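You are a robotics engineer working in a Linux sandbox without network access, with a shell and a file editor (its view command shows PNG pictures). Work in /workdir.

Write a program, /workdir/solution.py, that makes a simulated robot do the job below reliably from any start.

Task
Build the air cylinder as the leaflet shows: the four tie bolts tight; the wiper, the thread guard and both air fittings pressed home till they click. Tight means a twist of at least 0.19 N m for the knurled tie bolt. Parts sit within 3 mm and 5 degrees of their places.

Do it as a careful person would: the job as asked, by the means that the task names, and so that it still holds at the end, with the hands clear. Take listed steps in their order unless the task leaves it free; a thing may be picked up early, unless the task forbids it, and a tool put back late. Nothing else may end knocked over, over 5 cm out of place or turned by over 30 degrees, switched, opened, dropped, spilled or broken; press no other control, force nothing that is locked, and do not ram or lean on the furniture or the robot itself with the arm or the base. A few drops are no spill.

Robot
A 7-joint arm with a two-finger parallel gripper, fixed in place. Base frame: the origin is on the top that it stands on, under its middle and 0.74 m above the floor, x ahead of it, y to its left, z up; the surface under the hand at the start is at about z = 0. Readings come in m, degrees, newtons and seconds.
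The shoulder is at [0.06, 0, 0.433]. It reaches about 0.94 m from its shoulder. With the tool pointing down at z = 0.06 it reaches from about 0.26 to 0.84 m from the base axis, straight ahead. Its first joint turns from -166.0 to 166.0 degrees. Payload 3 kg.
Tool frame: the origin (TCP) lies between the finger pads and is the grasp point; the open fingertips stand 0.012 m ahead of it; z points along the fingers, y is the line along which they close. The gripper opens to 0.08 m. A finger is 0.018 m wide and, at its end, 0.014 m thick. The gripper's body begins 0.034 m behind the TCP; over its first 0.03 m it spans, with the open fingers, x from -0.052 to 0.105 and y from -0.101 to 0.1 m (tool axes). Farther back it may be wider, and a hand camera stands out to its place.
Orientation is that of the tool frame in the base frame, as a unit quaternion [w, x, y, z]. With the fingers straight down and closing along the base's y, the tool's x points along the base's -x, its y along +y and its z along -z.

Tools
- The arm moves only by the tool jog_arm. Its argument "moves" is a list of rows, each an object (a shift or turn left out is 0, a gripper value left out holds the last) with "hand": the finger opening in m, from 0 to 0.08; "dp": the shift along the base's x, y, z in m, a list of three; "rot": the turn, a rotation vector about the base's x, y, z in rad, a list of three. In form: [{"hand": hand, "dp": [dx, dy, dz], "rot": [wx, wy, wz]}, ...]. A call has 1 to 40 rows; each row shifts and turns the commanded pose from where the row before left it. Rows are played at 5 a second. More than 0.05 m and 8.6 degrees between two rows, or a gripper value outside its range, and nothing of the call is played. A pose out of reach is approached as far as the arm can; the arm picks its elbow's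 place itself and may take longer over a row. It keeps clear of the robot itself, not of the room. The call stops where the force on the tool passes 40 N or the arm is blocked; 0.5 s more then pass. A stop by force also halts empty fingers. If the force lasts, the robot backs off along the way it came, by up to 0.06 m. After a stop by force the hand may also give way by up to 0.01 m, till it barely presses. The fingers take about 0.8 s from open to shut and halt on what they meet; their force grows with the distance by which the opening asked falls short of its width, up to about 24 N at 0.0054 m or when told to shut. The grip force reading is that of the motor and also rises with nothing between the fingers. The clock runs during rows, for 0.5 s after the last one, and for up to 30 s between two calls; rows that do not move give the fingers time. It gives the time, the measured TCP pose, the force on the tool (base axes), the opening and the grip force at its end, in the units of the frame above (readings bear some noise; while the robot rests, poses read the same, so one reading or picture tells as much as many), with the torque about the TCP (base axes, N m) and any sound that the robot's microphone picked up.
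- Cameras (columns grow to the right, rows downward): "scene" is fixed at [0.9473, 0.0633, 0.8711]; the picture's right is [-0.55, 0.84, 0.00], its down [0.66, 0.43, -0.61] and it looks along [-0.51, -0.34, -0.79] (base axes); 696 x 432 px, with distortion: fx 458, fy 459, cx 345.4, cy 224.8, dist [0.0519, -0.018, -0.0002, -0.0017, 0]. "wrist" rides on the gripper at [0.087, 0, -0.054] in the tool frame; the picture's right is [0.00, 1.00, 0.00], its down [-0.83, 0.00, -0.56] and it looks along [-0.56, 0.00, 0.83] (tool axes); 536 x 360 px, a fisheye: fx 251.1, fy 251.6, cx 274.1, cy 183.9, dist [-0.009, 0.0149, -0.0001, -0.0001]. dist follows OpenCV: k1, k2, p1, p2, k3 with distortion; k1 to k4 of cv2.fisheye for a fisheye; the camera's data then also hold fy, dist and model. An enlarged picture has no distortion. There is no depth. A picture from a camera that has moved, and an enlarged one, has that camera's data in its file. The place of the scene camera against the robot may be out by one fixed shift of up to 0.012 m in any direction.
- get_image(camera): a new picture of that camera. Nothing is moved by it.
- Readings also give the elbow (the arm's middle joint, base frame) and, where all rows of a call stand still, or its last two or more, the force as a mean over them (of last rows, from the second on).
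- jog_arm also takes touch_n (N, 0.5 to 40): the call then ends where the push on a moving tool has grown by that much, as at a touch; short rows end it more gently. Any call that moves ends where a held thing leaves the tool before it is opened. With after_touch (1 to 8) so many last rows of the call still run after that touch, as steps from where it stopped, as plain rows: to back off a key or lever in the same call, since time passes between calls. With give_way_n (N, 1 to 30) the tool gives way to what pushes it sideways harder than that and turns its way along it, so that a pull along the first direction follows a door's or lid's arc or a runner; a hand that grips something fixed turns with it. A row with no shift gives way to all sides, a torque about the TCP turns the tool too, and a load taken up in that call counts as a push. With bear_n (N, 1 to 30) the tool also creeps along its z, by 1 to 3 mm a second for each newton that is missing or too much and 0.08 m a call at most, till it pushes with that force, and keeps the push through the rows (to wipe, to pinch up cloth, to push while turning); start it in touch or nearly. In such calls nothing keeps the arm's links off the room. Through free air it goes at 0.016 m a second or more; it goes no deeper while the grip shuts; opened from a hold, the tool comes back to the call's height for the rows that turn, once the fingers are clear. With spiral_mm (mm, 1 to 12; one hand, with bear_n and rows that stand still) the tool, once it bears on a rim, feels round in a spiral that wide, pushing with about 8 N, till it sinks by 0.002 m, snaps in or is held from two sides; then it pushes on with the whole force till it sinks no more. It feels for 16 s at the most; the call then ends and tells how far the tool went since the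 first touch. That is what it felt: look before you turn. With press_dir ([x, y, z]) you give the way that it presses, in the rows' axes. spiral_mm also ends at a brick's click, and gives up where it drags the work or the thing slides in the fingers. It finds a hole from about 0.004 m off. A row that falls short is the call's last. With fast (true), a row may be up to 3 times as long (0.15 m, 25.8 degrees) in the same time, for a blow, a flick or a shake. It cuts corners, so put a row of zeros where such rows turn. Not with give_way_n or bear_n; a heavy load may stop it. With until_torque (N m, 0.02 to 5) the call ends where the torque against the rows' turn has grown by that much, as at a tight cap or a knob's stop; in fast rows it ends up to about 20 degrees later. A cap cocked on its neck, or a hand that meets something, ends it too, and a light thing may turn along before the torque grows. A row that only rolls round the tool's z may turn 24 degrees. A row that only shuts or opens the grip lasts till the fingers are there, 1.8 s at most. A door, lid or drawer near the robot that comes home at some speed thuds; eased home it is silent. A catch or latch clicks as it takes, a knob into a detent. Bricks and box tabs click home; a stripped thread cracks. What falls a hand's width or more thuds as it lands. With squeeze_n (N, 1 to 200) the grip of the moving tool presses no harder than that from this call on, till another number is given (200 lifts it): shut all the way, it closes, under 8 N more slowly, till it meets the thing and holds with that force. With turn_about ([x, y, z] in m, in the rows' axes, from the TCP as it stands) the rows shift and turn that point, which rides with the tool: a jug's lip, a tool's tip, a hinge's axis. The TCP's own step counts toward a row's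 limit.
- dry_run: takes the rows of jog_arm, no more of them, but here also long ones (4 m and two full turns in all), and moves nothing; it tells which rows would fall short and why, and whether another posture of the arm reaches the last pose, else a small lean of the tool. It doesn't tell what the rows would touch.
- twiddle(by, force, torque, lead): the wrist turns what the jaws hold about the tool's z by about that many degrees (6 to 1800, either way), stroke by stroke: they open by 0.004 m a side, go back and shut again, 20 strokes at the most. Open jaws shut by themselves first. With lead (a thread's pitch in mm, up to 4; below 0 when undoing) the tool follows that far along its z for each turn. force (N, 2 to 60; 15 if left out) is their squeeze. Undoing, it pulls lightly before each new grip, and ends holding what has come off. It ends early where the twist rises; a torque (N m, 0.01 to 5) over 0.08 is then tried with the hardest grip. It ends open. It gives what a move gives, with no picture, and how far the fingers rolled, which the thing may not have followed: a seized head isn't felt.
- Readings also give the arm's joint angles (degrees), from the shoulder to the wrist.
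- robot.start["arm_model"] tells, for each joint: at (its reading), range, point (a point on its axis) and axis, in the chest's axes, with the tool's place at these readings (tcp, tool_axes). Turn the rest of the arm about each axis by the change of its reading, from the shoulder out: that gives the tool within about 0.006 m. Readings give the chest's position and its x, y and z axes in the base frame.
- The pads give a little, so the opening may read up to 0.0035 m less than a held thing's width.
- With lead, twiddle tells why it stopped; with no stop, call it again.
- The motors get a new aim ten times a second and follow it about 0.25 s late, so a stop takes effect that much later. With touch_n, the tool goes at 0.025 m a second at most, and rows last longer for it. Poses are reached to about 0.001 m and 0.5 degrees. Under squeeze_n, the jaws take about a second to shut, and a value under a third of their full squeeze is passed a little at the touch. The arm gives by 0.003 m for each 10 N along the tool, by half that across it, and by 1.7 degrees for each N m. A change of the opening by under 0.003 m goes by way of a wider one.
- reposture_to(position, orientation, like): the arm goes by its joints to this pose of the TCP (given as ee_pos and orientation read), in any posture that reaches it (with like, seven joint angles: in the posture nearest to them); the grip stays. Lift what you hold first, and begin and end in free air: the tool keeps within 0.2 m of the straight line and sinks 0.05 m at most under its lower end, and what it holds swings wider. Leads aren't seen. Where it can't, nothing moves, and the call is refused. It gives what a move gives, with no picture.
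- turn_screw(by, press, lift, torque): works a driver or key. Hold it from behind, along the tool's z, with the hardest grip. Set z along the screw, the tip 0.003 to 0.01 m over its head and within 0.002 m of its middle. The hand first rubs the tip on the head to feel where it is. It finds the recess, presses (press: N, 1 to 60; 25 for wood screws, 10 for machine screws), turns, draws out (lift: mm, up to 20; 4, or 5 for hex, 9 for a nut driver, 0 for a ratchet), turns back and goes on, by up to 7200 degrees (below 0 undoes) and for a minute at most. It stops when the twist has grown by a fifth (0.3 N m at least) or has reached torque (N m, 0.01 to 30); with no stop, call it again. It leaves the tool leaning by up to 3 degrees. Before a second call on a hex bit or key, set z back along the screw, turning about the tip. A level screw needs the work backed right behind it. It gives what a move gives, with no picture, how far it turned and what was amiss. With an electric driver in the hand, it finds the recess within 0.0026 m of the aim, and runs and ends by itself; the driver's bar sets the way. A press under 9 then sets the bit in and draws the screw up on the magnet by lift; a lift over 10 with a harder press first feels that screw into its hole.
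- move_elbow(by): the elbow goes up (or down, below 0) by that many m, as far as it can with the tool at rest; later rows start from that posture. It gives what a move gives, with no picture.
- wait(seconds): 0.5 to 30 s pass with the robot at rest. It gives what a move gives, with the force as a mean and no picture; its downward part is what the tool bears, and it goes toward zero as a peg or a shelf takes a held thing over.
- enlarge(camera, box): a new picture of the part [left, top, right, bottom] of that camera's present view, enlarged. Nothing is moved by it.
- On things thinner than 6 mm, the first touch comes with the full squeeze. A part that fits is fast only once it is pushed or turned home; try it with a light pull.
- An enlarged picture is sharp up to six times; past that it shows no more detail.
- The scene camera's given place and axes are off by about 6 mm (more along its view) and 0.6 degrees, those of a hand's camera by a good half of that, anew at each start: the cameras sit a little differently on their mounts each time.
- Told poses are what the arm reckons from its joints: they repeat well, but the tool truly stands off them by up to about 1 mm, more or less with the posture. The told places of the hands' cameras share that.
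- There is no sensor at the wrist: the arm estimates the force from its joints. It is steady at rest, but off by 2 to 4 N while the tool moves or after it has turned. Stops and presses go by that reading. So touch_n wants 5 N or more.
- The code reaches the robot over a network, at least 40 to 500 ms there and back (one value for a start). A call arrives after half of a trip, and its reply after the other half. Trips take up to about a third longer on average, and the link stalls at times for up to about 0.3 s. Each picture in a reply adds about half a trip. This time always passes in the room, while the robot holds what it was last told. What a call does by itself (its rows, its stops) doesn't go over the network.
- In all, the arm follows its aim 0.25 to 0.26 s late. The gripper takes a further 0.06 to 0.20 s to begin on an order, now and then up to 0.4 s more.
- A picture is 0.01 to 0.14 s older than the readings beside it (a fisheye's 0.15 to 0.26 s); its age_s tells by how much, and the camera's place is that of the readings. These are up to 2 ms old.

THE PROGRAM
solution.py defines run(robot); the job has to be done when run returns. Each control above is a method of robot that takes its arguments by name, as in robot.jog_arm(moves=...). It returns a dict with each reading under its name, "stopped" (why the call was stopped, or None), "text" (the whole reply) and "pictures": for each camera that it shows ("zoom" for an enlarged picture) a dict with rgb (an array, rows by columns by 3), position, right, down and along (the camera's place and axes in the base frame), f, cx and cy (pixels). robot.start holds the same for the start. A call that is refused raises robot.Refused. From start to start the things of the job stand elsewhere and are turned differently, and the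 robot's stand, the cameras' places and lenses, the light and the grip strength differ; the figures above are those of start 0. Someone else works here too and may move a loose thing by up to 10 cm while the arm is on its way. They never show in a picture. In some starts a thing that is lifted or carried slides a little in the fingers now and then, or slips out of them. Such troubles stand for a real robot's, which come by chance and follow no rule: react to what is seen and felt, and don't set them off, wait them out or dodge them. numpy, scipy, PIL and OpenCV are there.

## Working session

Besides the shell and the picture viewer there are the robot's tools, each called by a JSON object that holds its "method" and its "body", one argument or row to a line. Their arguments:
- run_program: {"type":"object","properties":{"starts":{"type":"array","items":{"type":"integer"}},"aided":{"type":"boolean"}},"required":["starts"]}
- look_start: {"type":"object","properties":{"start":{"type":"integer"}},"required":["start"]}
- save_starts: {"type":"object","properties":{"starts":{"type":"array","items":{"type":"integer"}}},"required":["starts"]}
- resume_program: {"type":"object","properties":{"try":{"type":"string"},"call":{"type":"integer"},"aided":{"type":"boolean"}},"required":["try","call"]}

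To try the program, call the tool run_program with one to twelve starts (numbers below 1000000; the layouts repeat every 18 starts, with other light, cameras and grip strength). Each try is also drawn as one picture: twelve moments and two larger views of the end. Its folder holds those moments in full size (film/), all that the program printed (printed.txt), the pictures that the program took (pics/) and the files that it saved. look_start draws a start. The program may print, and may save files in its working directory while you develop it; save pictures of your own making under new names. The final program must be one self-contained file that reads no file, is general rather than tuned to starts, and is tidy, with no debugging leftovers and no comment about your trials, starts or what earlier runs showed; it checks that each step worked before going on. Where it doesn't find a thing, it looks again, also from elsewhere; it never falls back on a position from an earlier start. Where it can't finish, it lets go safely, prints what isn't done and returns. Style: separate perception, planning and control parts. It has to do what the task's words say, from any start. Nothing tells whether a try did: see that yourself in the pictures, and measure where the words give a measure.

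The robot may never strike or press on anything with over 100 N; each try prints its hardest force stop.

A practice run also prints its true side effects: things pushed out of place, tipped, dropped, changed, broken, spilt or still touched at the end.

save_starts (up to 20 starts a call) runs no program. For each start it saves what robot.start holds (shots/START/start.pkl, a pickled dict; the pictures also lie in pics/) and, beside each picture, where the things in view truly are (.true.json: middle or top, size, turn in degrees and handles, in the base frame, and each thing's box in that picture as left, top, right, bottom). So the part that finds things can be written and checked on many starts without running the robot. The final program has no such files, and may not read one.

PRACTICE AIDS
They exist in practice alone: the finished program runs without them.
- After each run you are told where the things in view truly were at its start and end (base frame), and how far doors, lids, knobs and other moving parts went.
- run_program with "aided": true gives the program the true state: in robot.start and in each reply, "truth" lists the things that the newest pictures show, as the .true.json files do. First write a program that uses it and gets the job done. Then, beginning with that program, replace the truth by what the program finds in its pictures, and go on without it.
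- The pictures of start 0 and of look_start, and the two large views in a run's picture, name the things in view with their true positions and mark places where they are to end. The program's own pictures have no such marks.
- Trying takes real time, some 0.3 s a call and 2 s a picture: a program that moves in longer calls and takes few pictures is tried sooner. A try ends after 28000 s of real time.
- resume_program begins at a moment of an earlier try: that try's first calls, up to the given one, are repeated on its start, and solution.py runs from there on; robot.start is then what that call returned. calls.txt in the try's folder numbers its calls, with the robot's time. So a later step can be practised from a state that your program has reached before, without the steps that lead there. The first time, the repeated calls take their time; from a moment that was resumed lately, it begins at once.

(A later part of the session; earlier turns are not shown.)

{"method": "run_program", "body": {
  "starts": [128,129,130,131,132,133,134,135,138,141,142,143],
  "aided": true
}}

```text
start 128: the program ran to its end; ended at 1667 s after 565 calls; force stops 0; side effects: none; picture: runs/020_start128/film.png
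truly, at the start (base frame, m): barrel seal middle [0.263, 0.469, 0.012], turned -130.0 degrees; yellow end stop middle [0.289, 0.731, 0.007], turned 128.0 degrees; cylinder barrel middle [0.431, 0.179, 0.045], turned -123.0 degrees; piston rod middle [0.377, 0.471, 0.075], turned 115.0 degrees; sensor ring middle [0.145, 0.284, 0.005], turned 23.0 degrees; stroke spacer middle [0.395, 0.276, 0.009], turned -176.0 degrees; bumper ring middle [0.393, 0.57, 0.005], turned -69.0 degrees; cylinder head middle [0.238, 0.078, 0.021], turned 30.0 degrees; bronze rod bush middle [0.451, -0.192, 0.014], turned -53.0 degrees; knurled tie bolt middle [0.432, 0.063, 0.077], turned -94.0 degrees; knurled tie bolt middle [0.428, 0.0, 0.077], turned -94.0 degrees; knurled tie bolt middle [0.425, -0.057, 0.077], turned -94.0 degrees; knurled tie bolt middle [0.42, -0.119, 0.077], turned -94.0 degrees; rod wiper middle [0.218, -0.105, 0.009], turned -32.0 degrees; red thread guard middle [0.427, 0.627, 0.01], turned 146.0 degrees; green air fitting middle [0.371, 0.036, 0.045], turned -94.0 degrees
truly, at the end (base frame, m): cylinder barrel middle [0.28, 0.28, 0.076], turned 136.0 degrees; cylinder head middle [0.28, 0.263, 0.135], turned -90.0 degrees; knurled tie bolt middle [0.314, 0.246, 0.097], turned -107.0 degrees; knurled tie bolt middle [0.314, 0.314, 0.097], turned -70.0 degrees; knurled tie bolt middle [0.246, 0.246, 0.097], turned -36.0 degrees; knurled tie bolt middle [0.246, 0.314, 0.097], turned -69.0 degrees; rod wiper middle [0.28, 0.28, 0.158], turned -3.0 degrees; red thread guard middle [0.28, 0.281, 0.182], turned 120.0 degrees; green air fitting middle [0.218, 0.28, 0.041], turned -38.0 degrees; yellow air fitting middle [0.28, 0.219, 0.145], turned -4.0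 degrees; seal rest middle [0.263, 0.47, 0.005], turned -130.0 degrees; air cylinder leaflet middle [0.597, 0.311, 0.133], turned -89.0 degrees; bolt stand middle [0.397, -0.026, 0.02], turned -94.0 degrees
yellow end stop: it slipped out of the fingers
yellow end stop: it needs a new grip
red thread guard: it slipped out of the fingers
The cylinder is built.

start 129: the program ran to its end; ended at 1581 s after 478 calls; force stops 0; side effects: none; picture: runs/020_start129/film.png
truly, at the start (base frame, m): barrel seal middle [0.28, 0.506, 0.012], turned -105.0 degrees; yellow end stop middle [0.193, 0.373, 0.007], turned 66.0 degrees; cylinder barrel middle [0.448, 0.533, 0.045], turned -180.0 degrees; piston rod middle [0.515, 0.664, 0.075], turned -62.0 degrees; sensor ring middle [0.415, 0.645, 0.005], turned -3.0 degrees; stroke spacer middle [0.484, 0.321, 0.009], turned 133.0 degrees; bumper ring middle [0.185, 0.633, 0.005], turned 137.0 degrees; cylinder head middle [0.468, 0.227, 0.021], turned -3.0 degrees; bronze rod bush middle [0.179, 0.261, 0.014], turned -71.0 degrees; knurled tie bolt middle [0.438, 0.131, 0.077], turned -92.0 degrees; knurled tie bolt middle [0.435, 0.068, 0.077], turned -92.0 degrees; knurled tie bolt middle [0.434, 0.011, 0.077], turned -92.0 degrees; knurled tie bolt middle [0.431, -0.052, 0.077], turned -92.0 degrees; rod wiper middle [0.61, -0.015, 0.009], turned -60.0 degrees; red thread guard middle [0.156, 0.447, 0.01], turned 180.0 degrees; green air fitting middle [0.377, 0.102, 0.045], turned -92.0 degrees
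truly, at the end (base frame, m): barrel seal middle [0.33, 0.33, 0.029], turned -130.0 degrees; cylinder barrel middle [0.33, 0.33, 0.076], turned -140.0 degrees; cylinder head middle [0.33, 0.312, 0.135], turned -90.0 degrees; knurled tie bolt middle [0.364, 0.296, 0.097], turned -98.0 degrees; knurled tie bolt middle [0.296, 0.364, 0.097], turned -93.0 degrees; knurled tie bolt middle [0.296, 0.296, 0.097], turned -47.0 degrees; knurled tie bolt middle [0.364, 0.364, 0.097], turned -42.0 degrees; rod wiper middle [0.33, 0.33, 0.158], turned -11.0 degrees; red thread guard middle [0.33, 0.33, 0.182], turned 134.0 degrees; green air fitting middle [0.268, 0.33, 0.041], turned -117.0 degrees; yellow air fitting middle [0.33, 0.268, 0.144], turned 68.0 degrees; seal rest middle [0.281, 0.506, 0.005], turned -105.0 degrees; bolt stand middle [0.405, 0.041, 0.02], turned -92.0 degrees; air cylinder leaflet middle [0.662, 0.393, 0.133], turned -90.0 degrees
The cylinder is built.

start 130: the program ran to its end; ended at 2149 s after 651 calls; force stops 0; side effects: none; picture: runs/020_start130/film.png
truly, at the start (base frame, m): barrel seal middle [0.25, 0.558, 0.012], turned -88.0 degrees; yellow end stop middle [0.168, 0.667, 0.007], turned 170.0 degrees; cylinder barrel middle [0.375, 0.686, 0.045], turned 100.0 degrees; piston rod middle [0.065, 0.697, 0.075], turned 5.0 degrees; sensor ring middle [0.476, 0.52, 0.005], turned 53.0 degrees; stroke spacer middle [0.372, 0.605, 0.009], turned 93.0 degrees; bumper ring middle [0.548, 0.621, 0.005], turned -50.0 degrees; cylinder head middle [0.127, 0.333, 0.021], turned 50.0 degrees; bronze rod bush middle [0.331, 0.186, 0.014], turned -78.0 degrees; knurled tie bolt middle [0.454, 0.202, 0.077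], turned -82.0 degrees; knurled tie bolt middle [0.461, 0.14, 0.077], turned -82.0 degrees; knurled tie bolt middle [0.47, 0.083, 0.077], turned -82.0 degrees; knurled tie bolt middle [0.477, 0.021, 0.077], turned -82.0 degrees; rod wiper middle [0.191, 0.007, 0.009], turned 0.0 degrees; red thread guard middle [0.15, 0.567, 0.01], turned 2.0 degrees; green air fitting middle [0.399, 0.164, 0.045], turned -82.0 degrees
truly, at the end (base frame, m): cylinder barrel middle [0.33, 0.38, 0.076], turned 136.0 degrees; cylinder head middle [0.33, 0.362, 0.135], turned -91.0 degrees; knurled tie bolt middle [0.364, 0.346, 0.097], turned -110.0 degrees; knurled tie bolt middle [0.296, 0.346, 0.097], turned -24.0 degrees; knurled tie bolt middle [0.364, 0.414, 0.097], turned -52.0 degrees; knurled tie bolt middle [0.296, 0.414, 0.097], turned -66.0 degrees; rod wiper middle [0.33, 0.38, 0.158], turned -135.0 degrees; red thread guard middle [0.33, 0.38, 0.182], turned -43.0 degrees; green air fitting middle [0.268, 0.38, 0.041], turned -117.0 degrees; yellow air fitting middle [0.33, 0.318, 0.145], turned 178.0 degrees; seal rest middle [0.25, 0.558, 0.005], turned -88.0 degrees; bolt stand middle [0.436, 0.108, 0.02], turned -82.0 degrees; air cylinder leaflet middle [0.647, 0.367, 0.133], turned -92.0 degrees
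rod wiper: it slipped out of the fingers
rod wiper: it needs a new grip
rod wiper: it needs a new grip
rod wiper: it needs a new grip
rod wiper: it needs a new grip
The cylinder is built.

start 131: the program ran to its end; ended at 1909 s after 542 calls; force stops 3, the hardest at 40 N; side effects: none; picture: runs/020_start131/film.png
truly, at the start (base frame, m): barrel seal middle [0.601, 0.15, 0.012], turned -112.0 degrees; yellow end stop middle [0.297, -0.102, 0.007], turned -81.0 degrees; cylinder barrel middle [0.34, 0.183, 0.045], turned 166.0 degrees; piston rod middle [0.717, 0.118, 0.075], turned 25.0 degrees; sensor ring middle [0.495, -0.146, 0.005], turned -10.0 degrees; stroke spacer middle [0.321, 0.047, 0.009], turned -172.0 degrees; bumper ring middle [0.736, 0.228, 0.005], turned 10.0 degrees; cylinder head middle [0.197, -0.056, 0.021], turned -138.0 degrees; bronze rod bush middle [0.152, -0.248, 0.014], turned 111.0 degrees; knurled tie bolt middle [0.392, -0.308, 0.077], turned -151.0 degrees; knurled tie bolt middle [0.337, -0.338, 0.077], turned -151.0 degrees; knurled tie bolt middle [0.287, -0.367, 0.077], turned -151.0 degrees; knurled tie bolt middle [0.232, -0.396, 0.077], turned -151.0 degrees; rod wiper middle [0.311, -0.534, 0.009], turned -144.0 degrees; red thread guard middle [0.609, -0.077, 0.01], turned 93.0 degrees; green air fitting middle [0.335, -0.271, 0.045], turned -151.0 degrees
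truly, at the end (base frame, m): cylinder barrel middle [0.431, -0.035, 0.076], turned 27.0 degrees; cylinder head middle [0.419, -0.047, 0.135], turned -135.0 degrees; knurled tie bolt middle [0.431, -0.083, 0.097], turned -124.0 degrees; knurled tie bolt middle [0.479, -0.035, 0.097], turned -130.0 degrees; knurled tie bolt middle [0.383, -0.035, 0.097], turned -175.0 degrees; knurled tie bolt middle [0.431, 0.013, 0.097], turned -103.0 degrees; rod wiper middle [0.432, -0.035, 0.158], turned -99.0 degrees; red thread guard middle [0.431, -0.035, 0.182], turned 112.0 degrees; green air fitting middle [0.388, 0.008, 0.041], turned -91.0 degrees; yellow air fitting middle [0.388, -0.079, 0.144], turned -46.0 degrees; seal rest middle [0.602, 0.15, 0.005], turned -112.0 degrees; air cylinder leaflet middle [0.719, -0.199, 0.133], turned -138.0 degrees; bolt stand middle [0.298, -0.326, 0.02], turned -151.0 degrees
cylinder barrel: something has been moved
cylinder head: it slipped out of the fingers
tightening a tie bolt: the hand was stopped while turning it
tightening a tie bolt: the hand was stopped while turning it
tightening a tie bolt: the hand was stopped while turning it
The cylinder is built.

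start 132: the program ran to its end; ended at 1612 s after 507 calls; force stops 0; side effects: none; picture: runs/020_start132/film.png
truly, at the start (base frame, m): barrel seal middle [0.314, 0.359, 0.012], turned -72.0 degrees; yellow end stop middle [0.228, 0.501, 0.007], turned -32.0 degrees; cylinder barrel middle [0.469, 0.136, 0.045], turned -87.0 degrees; piston rod middle [0.556, 0.49, 0.075], turned -137.0 degrees; sensor ring middle [0.307, 0.64, 0.005], turned 19.0 degrees; stroke spacer middle [0.159, 0.339, 0.009], turned -67.0 degrees; bumper ring middle [0.428, 0.385, 0.005], turned -134.0 degrees; cylinder head middle [0.312, -0.027, 0.021], turned -166.0 degrees; bronze rod bush middle [0.209, -0.161, 0.014], turned 112.0 degrees; knurled tie bolt middle [0.483, -0.044, 0.077], turned -84.0 degrees; knurled tie bolt middle [0.489, -0.107, 0.077], turned -84.0 degrees; knurled tie bolt middle [0.496, -0.164, 0.077], turned -84.0 degrees; knurled tie bolt middle [0.502, -0.226, 0.077], turned -84.0 degrees; rod wiper middle [0.305, -0.216, 0.009], turned 128.0 degrees; red thread guard middle [0.21, 0.427, 0.01], turned -113.0 degrees; green air fitting middle [0.427, -0.082, 0.045], turned -84.0 degrees
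truly, at the end (base frame, m): cylinder barrel middle [0.33, 0.18, 0.076], turned -156.0 degrees; piston rod middle [0.33, 0.18, 0.111], turned -71.0 degrees; cylinder head middle [0.33, 0.162, 0.135], turned -90.0 degrees; knurled tie bolt middle [0.364, 0.146, 0.097], turned -102.0 degrees; knurled tie bolt middle [0.296, 0.146, 0.097], turned 108.0 degrees; knurled tie bolt middle [0.296, 0.214, 0.097], turned -65.0 degrees; knurled tie bolt middle [0.364, 0.214, 0.097], turned -61.0 degrees; rod wiper middle [0.33, 0.18, 0.158], turned 167.0 degrees; red thread guard middle [0.33, 0.18, 0.182], turned -168.0 degrees; green air fitting middle [0.268, 0.18, 0.041], turned 47.0 degrees; yellow air fitting middle [0.33, 0.118, 0.146], turned 13.0 degrees; seal rest middle [0.313, 0.359, 0.005], turned -72.0 degrees
piston rod: it slipped out of the fingers
The cylinder is built.

start 133: the program ran to its end; ended at 1541 s after 491 calls; force stops 0; side effects: none; picture: runs/020_start133/film.png
truly, at the start (base frame, m): barrel seal middle [0.327, 0.442, 0.012], turned -97.0 degrees; yellow end stop middle [0.412, 0.429, 0.007], turned -56.0 degrees; cylinder barrel middle [0.328, 0.674, 0.045], turned -12.0 degrees; piston rod middle [0.413, 0.661, 0.075], turned -45.0 degrees; sensor ring middle [0.185, 0.317, 0.005], turned -3.0 degrees; stroke spacer middle [0.48, 0.528, 0.009], turned 113.0 degrees; bumper ring middle [0.485, 0.449, 0.005], turned 120.0 degrees; cylinder head middle [0.22, 0.085, 0.021], turned -143.0 degrees; bronze rod bush middle [0.182, 0.242, 0.014], turned -16.0 degrees; knurled tie bolt middle [0.48, 0.134, 0.077], turned -80.0 degrees; knurled tie bolt middle [0.49, 0.072, 0.077], turned -80.0 degrees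; knurled tie bolt middle [0.501, 0.015, 0.077], turned -80.0 degrees; knurled tie bolt middle [0.511, -0.047, 0.077], turned -80.0 degrees; rod wiper middle [0.323, -0.106, 0.009], turned 48.0 degrees; red thread guard middle [0.431, 0.537, 0.01], turned -55.0 degrees; green air fitting middle [0.426, 0.093, 0.045], turned -80.0 degrees
truly, at the end (base frame, m): cylinder barrel middle [0.33, 0.28, 0.076], turned 108.0 degrees; cylinder head middle [0.33, 0.262, 0.135], turned -90.0 degrees; knurled tie bolt middle [0.296, 0.314, 0.097], turned -87.0 degrees; knurled tie bolt middle [0.364, 0.246, 0.097], turned -99.0 degrees; knurled tie bolt middle [0.296, 0.246, 0.097], turned -30.0 degrees; knurled tie bolt middle [0.364, 0.314, 0.097], turned -62.0 degrees; rod wiper middle [0.33, 0.28, 0.158], turned 147.0 degrees; red thread guard middle [0.33, 0.28, 0.182], turned -110.0 degrees; green air fitting middle [0.268, 0.28, 0.041], turned 175.0 degrees; yellow air fitting middle [0.33, 0.218, 0.145], turned 100.0 degrees; seal rest middle [0.327, 0.442, 0.005], turned -97.0 degrees; bolt stand middle [0.466, 0.039, 0.02], turned -80.0 degrees; air cylinder leaflet middle [0.659, 0.267, 0.133], turned -89.0 degrees
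bumper ring: it is not where it was seen
The cylinder is built.

start 134: the program ran to its end; ended at 1576 s after 497 calls; force stops 0; side effects: none; picture: runs/020_start134/film.png
truly, at the start (base frame, m): barrel seal middle [0.26, 0.508, 0.012], turned -95.0 degrees; yellow end stop middle [0.131, 0.323, 0.007], turned -155.0 degrees; cylinder barrel middle [0.354, 0.648, 0.045], turned 46.0 degrees; piston rod middle [0.576, 0.678, 0.075], turned 86.0 degrees; sensor ring middle [0.264, 0.673, 0.005], turned 86.0 degrees; stroke spacer middle [0.19, 0.278, 0.009], turned 161.0 degrees; bumper ring middle [0.084, 0.485, 0.005], turned 34.0 degrees; cylinder head middle [0.197, 0.102, 0.021], turned -107.0 degrees; bronze rod bush middle [0.311, 0.21, 0.014], turned 64.0 degrees; knurled tie bolt middle [0.462, 0.066, 0.077], turned -102.0 degrees; knurled tie bolt middle [0.448, 0.005, 0.077], turned -102.0 degrees; knurled tie bolt middle [0.437, -0.051, 0.077], turned -102.0 degrees; knurled tie bolt middle [0.423, -0.113, 0.077], turned -102.0 degrees; rod wiper middle [0.595, 0.036, 0.009], turned -25.0 degrees; red thread guard middle [0.333, 0.544, 0.01], turned -94.0 degrees; green air fitting middle [0.397, 0.048, 0.045], turned -102.0 degrees
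truly, at the end (base frame, m): barrel seal middle [0.33, 0.33, 0.029], turned -110.0 degrees; cylinder barrel middle [0.33, 0.33, 0.076], turned -115.0 degrees; cylinder head middle [0.33, 0.312, 0.135], turned -90.0 degrees; knurled tie bolt middle [0.296, 0.364, 0.097], turned -107.0 degrees; knurled tie bolt middle [0.364, 0.364, 0.097], turned -75.0 degrees; knurled tie bolt middle [0.296, 0.296, 0.097], turned -7.0 degrees; knurled tie bolt middle [0.364, 0.296, 0.097], turned -110.0 degrees; rod wiper middle [0.33, 0.33, 0.158], turned 50.0 degrees; red thread guard middle [0.33, 0.33, 0.182], turned -158.0 degrees; green air fitting middle [0.268, 0.33, 0.041], turned -33.0 degrees; yellow air fitting middle [0.331, 0.268, 0.144], turned -81.0 degrees; seal rest middle [0.259, 0.508, 0.005], turned -95.0 degrees; air cylinder leaflet middle [0.623, 0.303, 0.133], turned -90.0 degrees; bolt stand middle [0.414, -0.017, 0.02], turned -102.0 degrees
yellow end stop: it is not where it was seen
bronze rod bush: the arm found no way (it found no way there; nothing moved)
The cylinder is built.

start 135: the program ran to its end; ended at 1601 s after 484 calls; force stops 1, the hardest at 40 N; side effects: none; picture: runs/020_start135/film.png
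truly, at the start (base frame, m): barrel seal middle [0.615, -0.123, 0.012], turned 176.0 degrees; yellow end stop middle [0.445, -0.073, 0.007], turned 125.0 degrees; cylinder barrel middle [0.619, -0.292, 0.045], turned 84.0 degrees; piston rod middle [0.846, -0.297, 0.075], turned 168.0 degrees; sensor ring middle [0.368, -0.073, 0.005], turned 5.0 degrees; stroke spacer middle [0.646, -0.219, 0.009], turned -156.0 degrees; bumper ring middle [0.702, -0.174, 0.005], turned 92.0 degrees; cylinder head middle [0.242, -0.115, 0.021], turned -122.0 degrees; bronze rod bush middle [0.187, -0.258, 0.014], turned -141.0 degrees; knurled tie bolt middle [0.199, -0.405, 0.077], turned 180.0 degrees; knurled tie bolt middle [0.136, -0.404, 0.077], turned 180.0 degrees; knurled tie bolt middle [0.079, -0.405, 0.077], turned 180.0 degrees; knurled tie bolt middle [0.016, -0.404, 0.077], turned 180.0 degrees; rod wiper middle [0.278, -0.326, 0.009], turned -121.0 degrees; red thread guard middle [0.766, -0.071, 0.01], turned -99.0 degrees; green air fitting middle [0.168, -0.345, 0.045], turned 180.0 degrees
truly, at the end (base frame, m): barrel seal middle [0.43, -0.23, 0.029], turned 177.0 degrees; cylinder barrel middle [0.43, -0.23, 0.076], turned 114.0 degrees; cylinder head middle [0.412, -0.23, 0.135], turned -180.0 degrees; knurled tie bolt middle [0.396, -0.264, 0.097], turned -142.0 degrees; knurled tie bolt middle [0.464, -0.196, 0.097], turned -145.0 degrees; knurled tie bolt middle [0.396, -0.196, 0.097], turned 144.0 degrees; knurled tie bolt middle [0.464, -0.264, 0.097], turned -147.0 degrees; rod wiper middle [0.43, -0.23, 0.158], turned -81.0 degrees; red thread guard middle [0.43, -0.23, 0.182], turned -113.0 degrees; green air fitting middle [0.43, -0.168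, 0.041], turned -180.0 degrees; yellow air fitting middle [0.368, -0.23, 0.144], turned 90.0 degrees; seal rest middle [0.615, -0.123, 0.005], turned 176.0 degrees; air cylinder leaflet middle [0.481, -0.512, 0.133], turned 171.0 degrees
The cylinder is built.

start 138: the program ran to its end; ended at 1772 s after 635 calls; force stops 3, the hardest at 40 N; side effects: none; picture: runs/020_start138/film.png
truly, at the start (base frame, m): barrel seal middle [0.438, 0.246, 0.012], turned -139.0 degrees; yellow end stop middle [0.692, 0.072, 0.007], turned -159.0 degrees; cylinder barrel middle [0.641, 0.18, 0.045], turned 50.0 degrees; piston rod middle [0.663, 0.341, 0.075], turned -92.0 degrees; sensor ring middle [0.762, 0.221, 0.005], turned 110.0 degrees; stroke spacer middle [0.446, 0.347, 0.009], turned -107.0 degrees; bumper ring middle [0.576, 0.011, 0.005], turned -104.0 degrees; cylinder head middle [0.509, -0.102, 0.021], turned -141.0 degrees; bronze rod bush middle [0.295, -0.047, 0.014], turned -108.0 degrees; knurled tie bolt middle [0.373, -0.177, 0.077], turned -139.0 degrees; knurled tie bolt middle [0.326, -0.217, 0.077], turned -139.0 degrees; knurled tie bolt middle [0.282, -0.256, 0.077], turned -139.0 degrees; knurled tie bolt middle [0.234, -0.296, 0.077], turned -139.0 degrees; rod wiper middle [0.3, 0.056, 0.009], turned -70.0 degrees; red thread guard middle [0.847, 0.112, 0.01], turned 73.0 degrees; green air fitting middle [0.311, -0.152, 0.045], turned -139.0 degrees
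truly, at the end (base frame, m): barrel seal middle [0.466, 0.071, 0.029], turned 162.0 degrees; cylinder barrel middle [0.467, 0.071, 0.076], turned 76.0 degrees; piston rod middle [0.467, 0.071, 0.111], turned -111.0 degrees; cylinder head middle [0.454, 0.058, 0.135], turned -135.0 degrees; knurled tie bolt middle [0.467, 0.023, 0.097], turned -154.0 degrees; knurled tie bolt middle [0.515, 0.071, 0.097], turned -123.0 degrees; knurled tie bolt middle [0.419, 0.071, 0.097], turned -67.0 degrees; knurled tie bolt middle [0.467, 0.119, 0.097], turned -103.0 degrees; rod wiper middle [0.467, 0.071, 0.158], turned -33.0 degrees; red thread guard middle [0.467, 0.071, 0.182], turned -58.0 degrees; green air fitting middle [0.423, 0.115, 0.041], turned -149.0 degrees; yellow air fitting middle [0.423, 0.027, 0.145], turned 136.0 degrees; seal rest middle [0.438, 0.246, 0.005], turned -139.0 degrees; air cylinder leaflet middle [0.725, -0.142, 0.133], turned -135.0 degrees; bolt stand middle [0.285, -0.214, 0.02], turned -139.0 degrees
yellow end stop: it slipped out of the fingers
yellow end stop: it did not go in
yellow end stop: it did not go in
yellow end stop: it needs a new grip
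cylinder barrel: something has been moved
cylinder barrel: something has been moved
tie bolt: something has been moved
The cylinder is built.

start 141: the program ran to its end; ended at 1677 s after 533 calls; force stops 0; side effects: none; picture: runs/020_start141/film.png
truly, at the start (base frame, m): barrel seal middle [0.222, 0.539, 0.012], turned -90.0 degrees; yellow end stop middle [0.454, 0.729, 0.007], turned 0.0 degrees; cylinder barrel middle [0.159, 0.392, 0.045], turned -134.0 degrees; piston rod middle [0.376, 0.626, 0.075], turned 73.0 degrees; sensor ring middle [0.148, 0.722, 0.005], turned -119.0 degrees; stroke spacer middle [0.279, 0.698, 0.009], turned 172.0 degrees; bumper ring middle [0.288, 0.513, 0.005], turned -102.0 degrees; cylinder head middle [0.141, 0.266, 0.021], turned -81.0 degrees; bronze rod bush middle [0.315, 0.191, 0.014], turned 128.0 degrees; knurled tie bolt middle [0.491, 0.138, 0.077], turned -103.0 degrees; knurled tie bolt middle [0.476, 0.077, 0.077], turned -103.0 degrees; knurled tie bolt middle [0.464, 0.021, 0.077], turned -103.0 degrees; knurled tie bolt middle [0.448, -0.04, 0.077], turned -103.0 degrees; rod wiper middle [0.437, 0.242, 0.009], turned -42.0 degrees; red thread guard middle [0.207, 0.667, 0.01], turned -73.0 degrees; green air fitting middle [0.426, 0.122, 0.045], turned -103.0 degrees
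truly, at the end (base frame, m): barrel seal middle [0.33, 0.38, 0.029], turned -79.0 degrees; cylinder barrel middle [0.33, 0.38, 0.076], turned -125.0 degrees; cylinder head middle [0.33, 0.362, 0.135], turned -90.0 degrees; knurled tie bolt middle [0.364, 0.346, 0.097], turned 170.0 degrees; knurled tie bolt middle [0.296, 0.414, 0.097], turned -97.0 degrees; knurled tie bolt middle [0.296, 0.346, 0.097], turned -32.0 degrees; knurled tie bolt middle [0.364, 0.414, 0.097], turned -55.0 degrees; rod wiper middle [0.33, 0.38, 0.158], turned -44.0 degrees; red thread guard middle [0.33, 0.38, 0.182], turned -108.0 degrees; green air fitting middle [0.268, 0.38, 0.041], turned -49.0 degrees; yellow air fitting middle [0.33, 0.318, 0.145], turned 7.0 degrees; seal rest middle [0.222, 0.539, 0.005], turned -90.0 degrees; air cylinder leaflet middle [0.594, 0.449, 0.133], turned -89.0 degrees
yellow end stop: another part had to be put out of the way
bumper ring: it is not where it was seen
tie bolt: it slipped out of the fingers
The cylinder is built.

start 142: the program ran to its end; ended at 1239 s after 459 calls; force stops 2, the hardest at 40 N; side effects: none; picture: runs/020_start142/film.png
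truly, at the start (base frame, m): barrel seal middle [0.109, 0.451, 0.012], turned -95.0 degrees; yellow end stop middle [0.315, 0.646, 0.007], turned -174.0 degrees; cylinder barrel middle [0.209, 0.718, 0.045], turned 90.0 degrees; piston rod middle [0.352, 0.577, 0.075], turned 161.0 degrees; sensor ring middle [0.433, 0.293, 0.005], turned -113.0 degrees; stroke spacer middle [0.562, 0.542, 0.009], turned 122.0 degrees; bumper ring middle [0.446, 0.423, 0.005], turned 65.0 degrees; cylinder head middle [0.247, 0.133, 0.021], turned -116.0 degrees; bronze rod bush middle [0.201, -0.043, 0.014], turned -127.0 degrees; knurled tie bolt middle [0.415, 0.121, 0.077], turned -90.0 degrees; knurled tie bolt middle [0.414, 0.058, 0.077], turned -90.0 degrees; knurled tie bolt middle [0.415, 0.001, 0.077], turned -90.0 degrees; knurled tie bolt middle [0.414, -0.062, 0.077], turned -90.0 degrees; rod wiper middle [0.333, -0.149, 0.009], turned -19.0 degrees; red thread guard middle [0.239, 0.598, 0.01], turned 18.0 degrees; green air fitting middle [0.355, 0.09, 0.045], turned -90.0 degrees
truly, at the end (base frame, m): cylinder barrel middle [0.28, 0.33, 0.077], turned 118.0 degrees; piston rod middle [0.28, 0.33, 0.111], turned 156.0 degrees; bumper ring middle [0.28, 0.33, 0.088], turned 67.0 degrees; cylinder head middle [0.438, 0.245, 0.021], turned -98.0 degrees; bronze rod bush middle [0.201, -0.043, 0.014], turned -127.0 degrees; knurled tie bolt middle [0.415, 0.121, 0.077], turned -90.0 degrees; knurled tie bolt middle [0.414, 0.058, 0.077], turned -90.0 degrees; knurled tie bolt middle [0.415, 0.001, 0.077], turned -90.0 degrees; knurled tie bolt middle [0.414, -0.062, 0.077], turned -90.0 degrees; rod wiper middle [0.333, -0.149, 0.009], turned -19.0 degrees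; red thread guard middle [0.239, 0.598, 0.01], turned 18.0 degrees; green air fitting middle [0.355, 0.09, 0.045], turned -90.0 degrees; yellow air fitting middle [0.355, -0.03, 0.045], turned -90.0 degrees; air cylinder leaflet middle [0.591, 0.276, 0.133], turned -91.0 degrees; bolt stand middle [0.385, 0.03, 0.02], turned -90.0 degrees; seal rest middle [0.11, 0.451, 0.005], turned -95.0 degrees
stroke spacer: it slipped out of the fingers
stroke spacer: it has left the fingers
stroke spacer: it slipped out of the fingers
stroke spacer: it slipped out of the fingers
cylinder head: it slipped out of the fingers
cylinder head: the arm fell short (stopped in row 2: the force on the tool changed by as much as was asked; the commanded pose now lies on the row's line, as far along as the tool got)
cylinder head: the arm fell short (stopped in row 1: the force on the tool changed by as much as was asked; the commanded pose now lies on the row's line, as far along as the tool got)
cylinder head: the arm fell short (stopped in row 1: the force on the tool changed by as much as was asked; the commanded pose now lies on the row's line, as far along as the tool got)
cylinder head: the arm fell short (stopped in row 1: the force on the tool passed its limit at 40 N (the readings are from after the stop); the commanded pose is now the measured one)
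cylinder head: the arm fell short (stopped in row 1: the force on the tool changed by as much as was asked; the commanded pose now lies on the row's line, as far along as the tool got)
cylinder head: the arm fell short (stopped in row 1: the force on the tool passed its limit at 40 N (the readings are from after the stop); the commanded pose is now the measured one)
cylinder head: the arm fell short (stopped in row 1: the force on the tool changed by as much as was asked; the commanded pose now lies on the row's line, as far along as the tool got)
cylinder head: the arm fell short (stopped in row 1: the force on the tool changed by as much as was asked; the commanded pose now lies on the row's line, as far along as the tool got)
cylinder head: the arm fell short (stopped in row 1: the force on the tool changed by as much as was asked; the commanded pose now lies on the row's line, as far along as the tool got)
cylinder head: the arm fell short (stopped in row 1: the force on the tool changed by as much as was asked; the commanded pose now lies on the row's line, as far along as the tool got)
cylinder head: the arm fell short (stopped in row 1: the force on the tool changed by as much as was asked; the commanded pose now lies on the row's line, as far along as the tool got)
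Not fitted: cylinder head, tie bolt, tie bolt, tie bolt, tie bolt, bronze rod bush, rod wiper, red thread guard, yellow air fitting, green air fitting; the tie bolts are not all tight.

start 143: the program ran to its end; ended at 911 s after 342 calls; force stops 0; side effects: none; picture: runs/020_start143/film.png
truly, at the start (base frame, m): barrel seal middle [0.492, 0.17, 0.012], turned -99.0 degrees; yellow end stop middle [0.671, 0.081, 0.007], turned 106.0 degrees; cylinder barrel middle [0.793, 0.081, 0.045], turned 148.0 degrees; piston rod middle [0.356, 0.123, 0.075], turned -107.0 degrees; sensor ring middle [0.736, 0.215, 0.005], turned -125.0 degrees; stroke spacer middle [0.633, 0.009, 0.009], turned 68.0 degrees; bumper ring middle [0.832, 0.151, 0.005], turned 60.0 degrees; cylinder head middle [0.539, -0.101, 0.021], turned 70.0 degrees; bronze rod bush middle [0.113, -0.173, 0.014], turned 158.0 degrees; knurled tie bolt middle [0.376, -0.354, 0.077], turned -153.0 degrees; knurled tie bolt middle [0.32, -0.382, 0.077], turned -153.0 degrees; knurled tie bolt middle [0.269, -0.408, 0.077], turned -153.0 degrees; knurled tie bolt middle [0.213, -0.436, 0.077], turned -153.0 degrees; red thread guard middle [0.611, 0.3, 0.01], turned 4.0 degrees; green air fitting middle [0.322, -0.315, 0.045], turned -153.0 degrees; yellow air fitting middle [0.215, -0.369, 0.045], turned -153.0 degrees
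truly, at the end (base frame, m): cylinder barrel middle [0.432, -0.035, 0.077], turned 69.0 degrees; piston rod middle [0.432, -0.035, 0.111], turned -107.0 degrees; cylinder head middle [0.419, -0.048, 0.135], turned -135.0 degrees; bronze rod bush middle [0.113, -0.173, 0.014], turned 158.0 degrees; knurled tie bolt middle [0.431, -0.083, 0.097], turned -50.0 degrees; knurled tie bolt middle [0.383, -0.035, 0.103], turned -170.0 degrees; knurled tie bolt middle [0.431, 0.013, 0.103], turned -92.0 degrees; knurled tie bolt middle [0.479, -0.035, 0.103], turned -83.0 degrees; rod wiper middle [0.067, -0.238, 0.009], turned 13.0 degrees; red thread guard middle [0.611, 0.3, 0.01], turned 4.0 degrees; green air fitting middle [0.322, -0.315, 0.045], turned -153.0 degrees; yellow air fitting middle [0.215, -0.369, 0.045], turned -153.0 degrees; air cylinder leaflet middle [0.68, -0.228, 0.133], turned -133.0 degrees; seal rest middle [0.492, 0.17, 0.005], turned -99.0 degrees; bolt stand middle [0.282, -0.368, 0.02], turned -153.0 degrees
cylinder head: it slipped out of the fingers
tie bolt: it slipped out of the fingers
running a tie bolt down: a bolt is out of the hand's reach
running a tie bolt down: a bolt is out of the hand's reach
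running a tie bolt down: a bolt is out of the hand's reach
running a tie bolt down: a bolt is out of the hand's reach
running a tie bolt down: a bolt is out of the hand's reach
running a tie bolt down: a bolt is out of the hand's reach
running a tie bolt down: a bolt is out of the hand's reach
running a tie bolt down: a bolt is out of the hand's reach
running a tie bolt down: a bolt is out of the hand's reach
running a tie bolt down: a bolt is out of the hand's reach
running a tie bolt down: a bolt is out of the hand's reach
running a tie bolt down: a bolt is out of the hand's reach
Not fitted: bronze rod bush, rod wiper, red thread guard, yellow air fitting, green air fitting; the tie bolts are not all tight.
```

```bash
cd /workdir; cat /tmp/mockall.txt | cut -c1-200; cat dev/lg.sh; grep -n "limit at 40\|blocked" runs/020_*/log.txt | cut -c1-260
```

```text
4 0 0 0 0 0 18 -56 0 0 0 0 0 0 [(144, 0), (141, 0), (152, 0), (134, 0)] 25v 0 0 -57 calls 323 cpu 366
1 0 0 18 18 0 0 -56 0 0 0 0 -10 0 [(129, 0), (123, 1), (136, 0), (117, 1)] 0 0 0 -57 calls 321 cpu 318
3 0 0 10 0 0 0 -56 0 0 0 0 0 0 [(151, 0), (149, 0), (159, 1), (142, 0)] 0 0 0 -57 calls 322 cpu 311
5 -10 0 0 0 -10 0 -56 -48 0 0 -10 0 0fv [(159, 0), (161, 0), (168, -22), (152, 0)] 0 -10 0 -57 calls 323 cpu 366
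7 0 0 0 0 0 0 -56 -30 0 0 0 0 0 [(157, 0), (157, 0), (166, 0), (149, 0)] 0 0 0 -57 calls 322 cpu 358
9 0 0 18 0 -20 0 -56 -20 0 0 0 0 0 [(151, 0), (147, 0), (158, 0), (140, 0)] 0 0 0 -57 calls 321 cpu 210
8 0 0 18 0 0 0 -56 -30 0 0 0 0 25vv [(151, 0), (149, 0), (159, 1), (142, 0)] 18 0 0 -57 calls 326 cpu 222
11 10 0 0 -10 0 0 -56 -20 0 0 0 0 0 [(157, 0), (157, 0), (166, 1), (149, 0)] 0vv 0 0 -57 calls 324 cpu 177
10 0 0 0 18 0 0 -56 0 0 0 0 0 -48 [(148, -1), (146, 0), (156, 0), (138, 0)] 0 0 0 -57f calls 324 cpu 183
12 0 0 0 0 0 -10 -56 0 0 0 0 0 -10 [(154, 0), (151, 0), (162, 0), (144, 0)] -10 18 0 -57 calls 322 cpu 204
13 0 0 0 0 0 18 -56 0 0 0 0 0 32 [(157, 1), (154, 0), (164, 0), (147, 0)] 0 0 0 -56 calls 322 cpu 215
14 0 0 0 0 0 0 -56 0 0 0 0 0 -43 [(157, 0), (157, 0), (166, 0), (149, 0)] 0 0 0 -57 calls 324 cpu 144
yellow end stop: another part had to be put out of the way
15 0/29 0 0 0 0 0 -56 0 0 0 0 0 0 [(144, -1), (141, 0), (152, -1), (134, -1)] 0 0 0 -57 calls 337 cpu 158
16 0 0 0 0 10 0 -56 -20 0 0 0 0 18 [(157, 1), (154, 0), (164, 0), (147, 0)] 0 0 0 -57 calls 326 cpu 143
17 0 0 0 0 0 -30 -56 0 0 0 0 0 29fv [(159, 0), (160, 0), (168, 21), (152, 0)] 10 0 0 -57 calls 322 cpu 132
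#!/bin/sh
# usage: lg.sh run from to
sed -n "/===== $2/,/===== $3/p" /workdir/runs/$1/log.txt | grep -v -e ' enlarge ' -e ' wait ' | sed -e 's/; the commanded pose[^|]*//g; s/stopped in row [0-9]*: the force on the tool changed by as much as was asked/TOUCH/g; s/ (the readings are from after the stop)//g; s/jog_arm/jog/; s/reposture_to /swing/; s/, /,/g; s/\(\.[0-9][0-9]\)[0-9]\+/\1/g; s/ STOPPED<[^>]*>/ !/; s/ t=[0-9.]*//; s/ g=[-0-9.]*//' | cut -c1-${4:-260}
runs/020_start131/log.txt:530:407 twiddle by=1800.0 force=60 torque=0.25 lead=1.0 -> t=1608.2 p=[384.0, -35.8, 170.4] F=[-4.3, -1.1, 9.0] w=23.6 g=23.1 q=[48, 5, -48, 168, 22, 10, -6] STOPPED<the force on the tool passed its limit at 40 N (the readings are fro
runs/020_start131/log.txt:540:414 twiddle by=1800.0 force=60 torque=0.25 lead=1.0 -> t=1622.8 p=[382.2, -34.5, 174.0] F=[-1.1, 1.1, 2.0] w=23.6 g=22.9 q=[44, 3, -47, 169, 13, 9, 21] STOPPED<the force on the tool passed its limit at 40 N (the readings are from 
runs/020_start131/log.txt:550:421 twiddle by=1800.0 force=60 torque=0.25 lead=1.0 -> t=1640.8 p=[385.1, -35.8, 169.5] F=[-4.4, -0.6, 7.1] w=24.0 g=22.5 q=[44, 5, -45, 167, 19, 10, -183] STOPPED<the force on the tool passed its limit at 40 N (the readings are f
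runs/020_start135/log.txt:377:290 jog_arm touch_n=7 n=18 dp=[0.0, 0.0, -131.3] -> t=561.4 p=[464.2, -263.4, 177.3] F=[0.8, -0.5, -1.1] w=23.5 g=41.7 STOPPED<stopped in row 15: the force on the tool passed its limit at 40 N (the readings are from after the stop
runs/020_start138/log.txt:104:89 jog_arm touch_n=7 n=5 dp=[0.0, 0.0, -18.5] -> t=164.4 p=[465.5, 70.7, 48.4] F=[-0.1, 1.6, 0.0] w=28.6 g=27.8 STOPPED<stopped in row 2: the force on the tool passed its limit at 40 N (the readings are from after the stop); the c
runs/020_start138/log.txt:137:107 jog_arm touch_n=7 n=5 dp=[0.0, 0.0, -18.5] -> t=183.5 p=[465.3, 71.1, 48.7] F=[0.7, -1.5, -0.7] w=28.6 g=28.1 STOPPED<stopped in row 2: the force on the tool passed its limit at 40 N (the readings are from after the stop); the
runs/020_start138/log.txt:174:128 jog_arm touch_n=7 n=5 dp=[0.0, 0.0, -18.5] -> t=212.4 p=[466.2, 70.2, 48.6] F=[-1.9, 0.6, -1.0] w=28.6 g=27.7 STOPPED<stopped in row 2: the force on the tool passed its limit at 40 N (the readings are from after the stop); the
runs/020_start142/log.txt:421:338 jog_arm touch_n=8 n=3 dp=[8.7, -1.1, -49.5] -> t=743.5 p=[431.3, 262.4, 48.2] F=[-1.1, 3.1, 1.7] w=50.4 g=0.1 STOPPED<stopped in row 1: the force on the tool passed its limit at 40 N (the readings are from after the stop); the
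runs/020_start142/log.txt:422:    SETBACK the arm fell short (stopped in row 1: the force on the tool passed its limit at 40 N (the readings are from after the stop); the commanded pose is now the measured one)
runs/020_start142/log.txt:463:372 jog_arm touch_n=8 n=3 dp=[-0.2, 0.4, -49.2] -> t=886.2 p=[438.9, 261.6, 47.2] F=[-0.2, 0.2, 1.0] w=50.4 g=0.1 STOPPED<stopped in row 1: the force on the tool passed its limit at 40 N (the readings are from after the stop); the
runs/020_start142/log.txt:464:    SETBACK the arm fell short (stopped in row 1: the force on the tool passed its limit at 40 N (the readings are from after the stop); the commanded pose is now the measured one)
```

```bash
cd /workdir && tail -42 runs/020_start143/log.txt | cut -c1-230
```

```text
323 jog_arm n=3 dp=[0.0, 0.0, -39.1] -> t=702.6 p=[480.4, -34.7, 307.2] F=[0.4, -1.1, -3.6] w=24.0 g=28.9
324 enlarge box=[155, 63, 393, 301]
    hold 0.7823029111658528 [-0.44  1.24  0.27] 0.1447413501725907
325 enlarge box=[219, 0, 373, 154]
    mate 0.6809123958777427 0.7100737100737101 [-0.06 -0.26  0.3 ] 0.320026415288595
326 jog_arm n=2 dp=[-0.7, -0.3, -3.4] -> t=705.2 p=[479.1, -34.9, 303.1] F=[-0.4, -0.3, -3.5] w=24.0 g=29.5
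327 jog_arm touch_n=7 n=18 dp=[0.0, 0.0, -131.3] -> t=712.9 p=[479.3, -35.3, 175.5] F=[0.8, -0.8, 1.3] w=24.0 g=28.9 STOPPED<stopped in row 16: the force on the tool changed by as much as was asked; the commanded pose now lies on 
    down [ 0.16 -0.16 -0.47]
    down [ 0.16 -0.16 -0.47]
328 jog_arm n=2 dp=[0.0, 0.0, 0.0] hand=31.0 -> t=714.5 p=[479.3, -35.3, 175.5] F=[0.3, -0.7, 1.1] w=30.8 g=0.0
329 enlarge box=[202, 166, 346, 310]
    seated 0.5281310530550426 0.4423076923076923 [-0.13 -0.14 -0.29] 30.206553490762577 0.0
    ===== bronze rod bush 12
330 jog_arm n=3 dp=[0.0, 0.0, 41.8] -> t=716.7 p=[478.9, -34.8, 217.7] F=[0.1, -0.9, -1.8] w=30.8 g=0.1
331 jog_arm n=2 dp=[0.0, 0.0, 0.0] hand=38.8 -> t=718.1 p=[478.9, -34.9, 217.5] F=[0.2, -1.1, -1.6] w=38.9 g=0.0
332 reposture_to  -> t=721.0 p=[431.2, -82.8, 217.9] F=[1.8, -1.5, -0.1] w=38.9 g=0.2 q=[-11, -2, -2, 160, 0, 22, -93]
333 jog_arm n=2 dp=[0.0, 0.0, -8.5] -> t=722.3 p=[431.6, -82.7, 209.8] F=[0.7, -1.8, 0.3] w=38.9 g=0.0
334 enlarge box=[202, 120, 398, 316]
    mate 0.7500317157643122 0.7636152954808807 [ 0.02 -0.49  0.12] 0.3061134874440654
335 jog_arm touch_n=8 n=2 dp=[0.5, -0.6, -34.4] -> t=725.4 p=[431.8, -83.0, 175.0] F=[-0.6, -0.1, 0.2] w=38.9 g=0.0
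336 twiddle by=1800.0 force=60 torque=0.25 lead=1.0 -> t=795.0 p=[432.2, -83.1, 173.7] F=[-1.6, 3.5, 0.3] w=38.1 g=0.1 q=[48, 15, -52, 156, 41, 18, 118] | fingers rolled: 1140.0 | strokes: 7
    turned 1140.0 3.1666666666666665 0.0
337 jog_arm touch_n=8 n=2 dp=[-0.4, -0.1, -1.6] -> t=796.4 p=[432.0, -83.0, 171.6] F=[0.3, 0.2, 1.6] w=38.1 g=0.2
338 twiddle by=940.8000000000002 force=60 torque=0.25 lead=1.0 -> t=861.6 p=[432.5, -83.1, 170.1] F=[-0.1, -2.2, 0.9] w=38.1 g=0.1 q=[44, 15, -48, 156, 41, 17, 119] | fingers rolled: 900.0 | strokes: 6
    turned 900.0 5.666666666666666 0.0
339 jog_arm touch_n=8 n=2 dp=[-0.7, -0.1, -0.4] -> t=862.8 p=[432.1, -83.5, 170.1] F=[0.7, 1.0, 0.4] w=38.1 g=0.1
340 twiddle by=40.80000000000018 force=60 torque=0.25 lead=1.0 -> t=877.0 p=[431.5, -83.1, 169.7] F=[0.0, 2.6, -0.7] w=38.1 g=0.0 q=[36, 13, -42, 157, 33, 16, 105] | fingers rolled: 41.0 | strokes: 1
    turned 41.0 5.780555555555555 0.0
341 jog_arm n=3 dp=[0.0, 0.0, 48.3] -> t=879.4 p=[431.3, -82.9, 218.9] F=[-0.2, 1.2, -1.7] w=38.1 g=0.2
    SETBACK a bolt is out of the hand's reach
    SETBACK a bolt is out of the hand's reach
    SETBACK a bolt is out of the hand's reach
    SETBACK a bolt is out of the hand's reach
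    SETBACK a bolt is out of the hand's reach
    SETBACK a bolt is out of the hand's reach
    SETBACK a bolt is out of the hand's reach
    SETBACK a bolt is out of the hand's reach
    SETBACK a bolt is out of the hand's reach
    SETBACK a bolt is out of the hand's reach
    SETBACK a bolt is out of the hand's reach
    SETBACK a bolt is out of the hand's reach
342 jog_arm n=2 dp=[0.0, 0.0, 2.5] -> t=910.7 p=[431.1, -83.0, 220.7] F=[0.5, 0.9, -1.3] w=38.1 g=0.2
```

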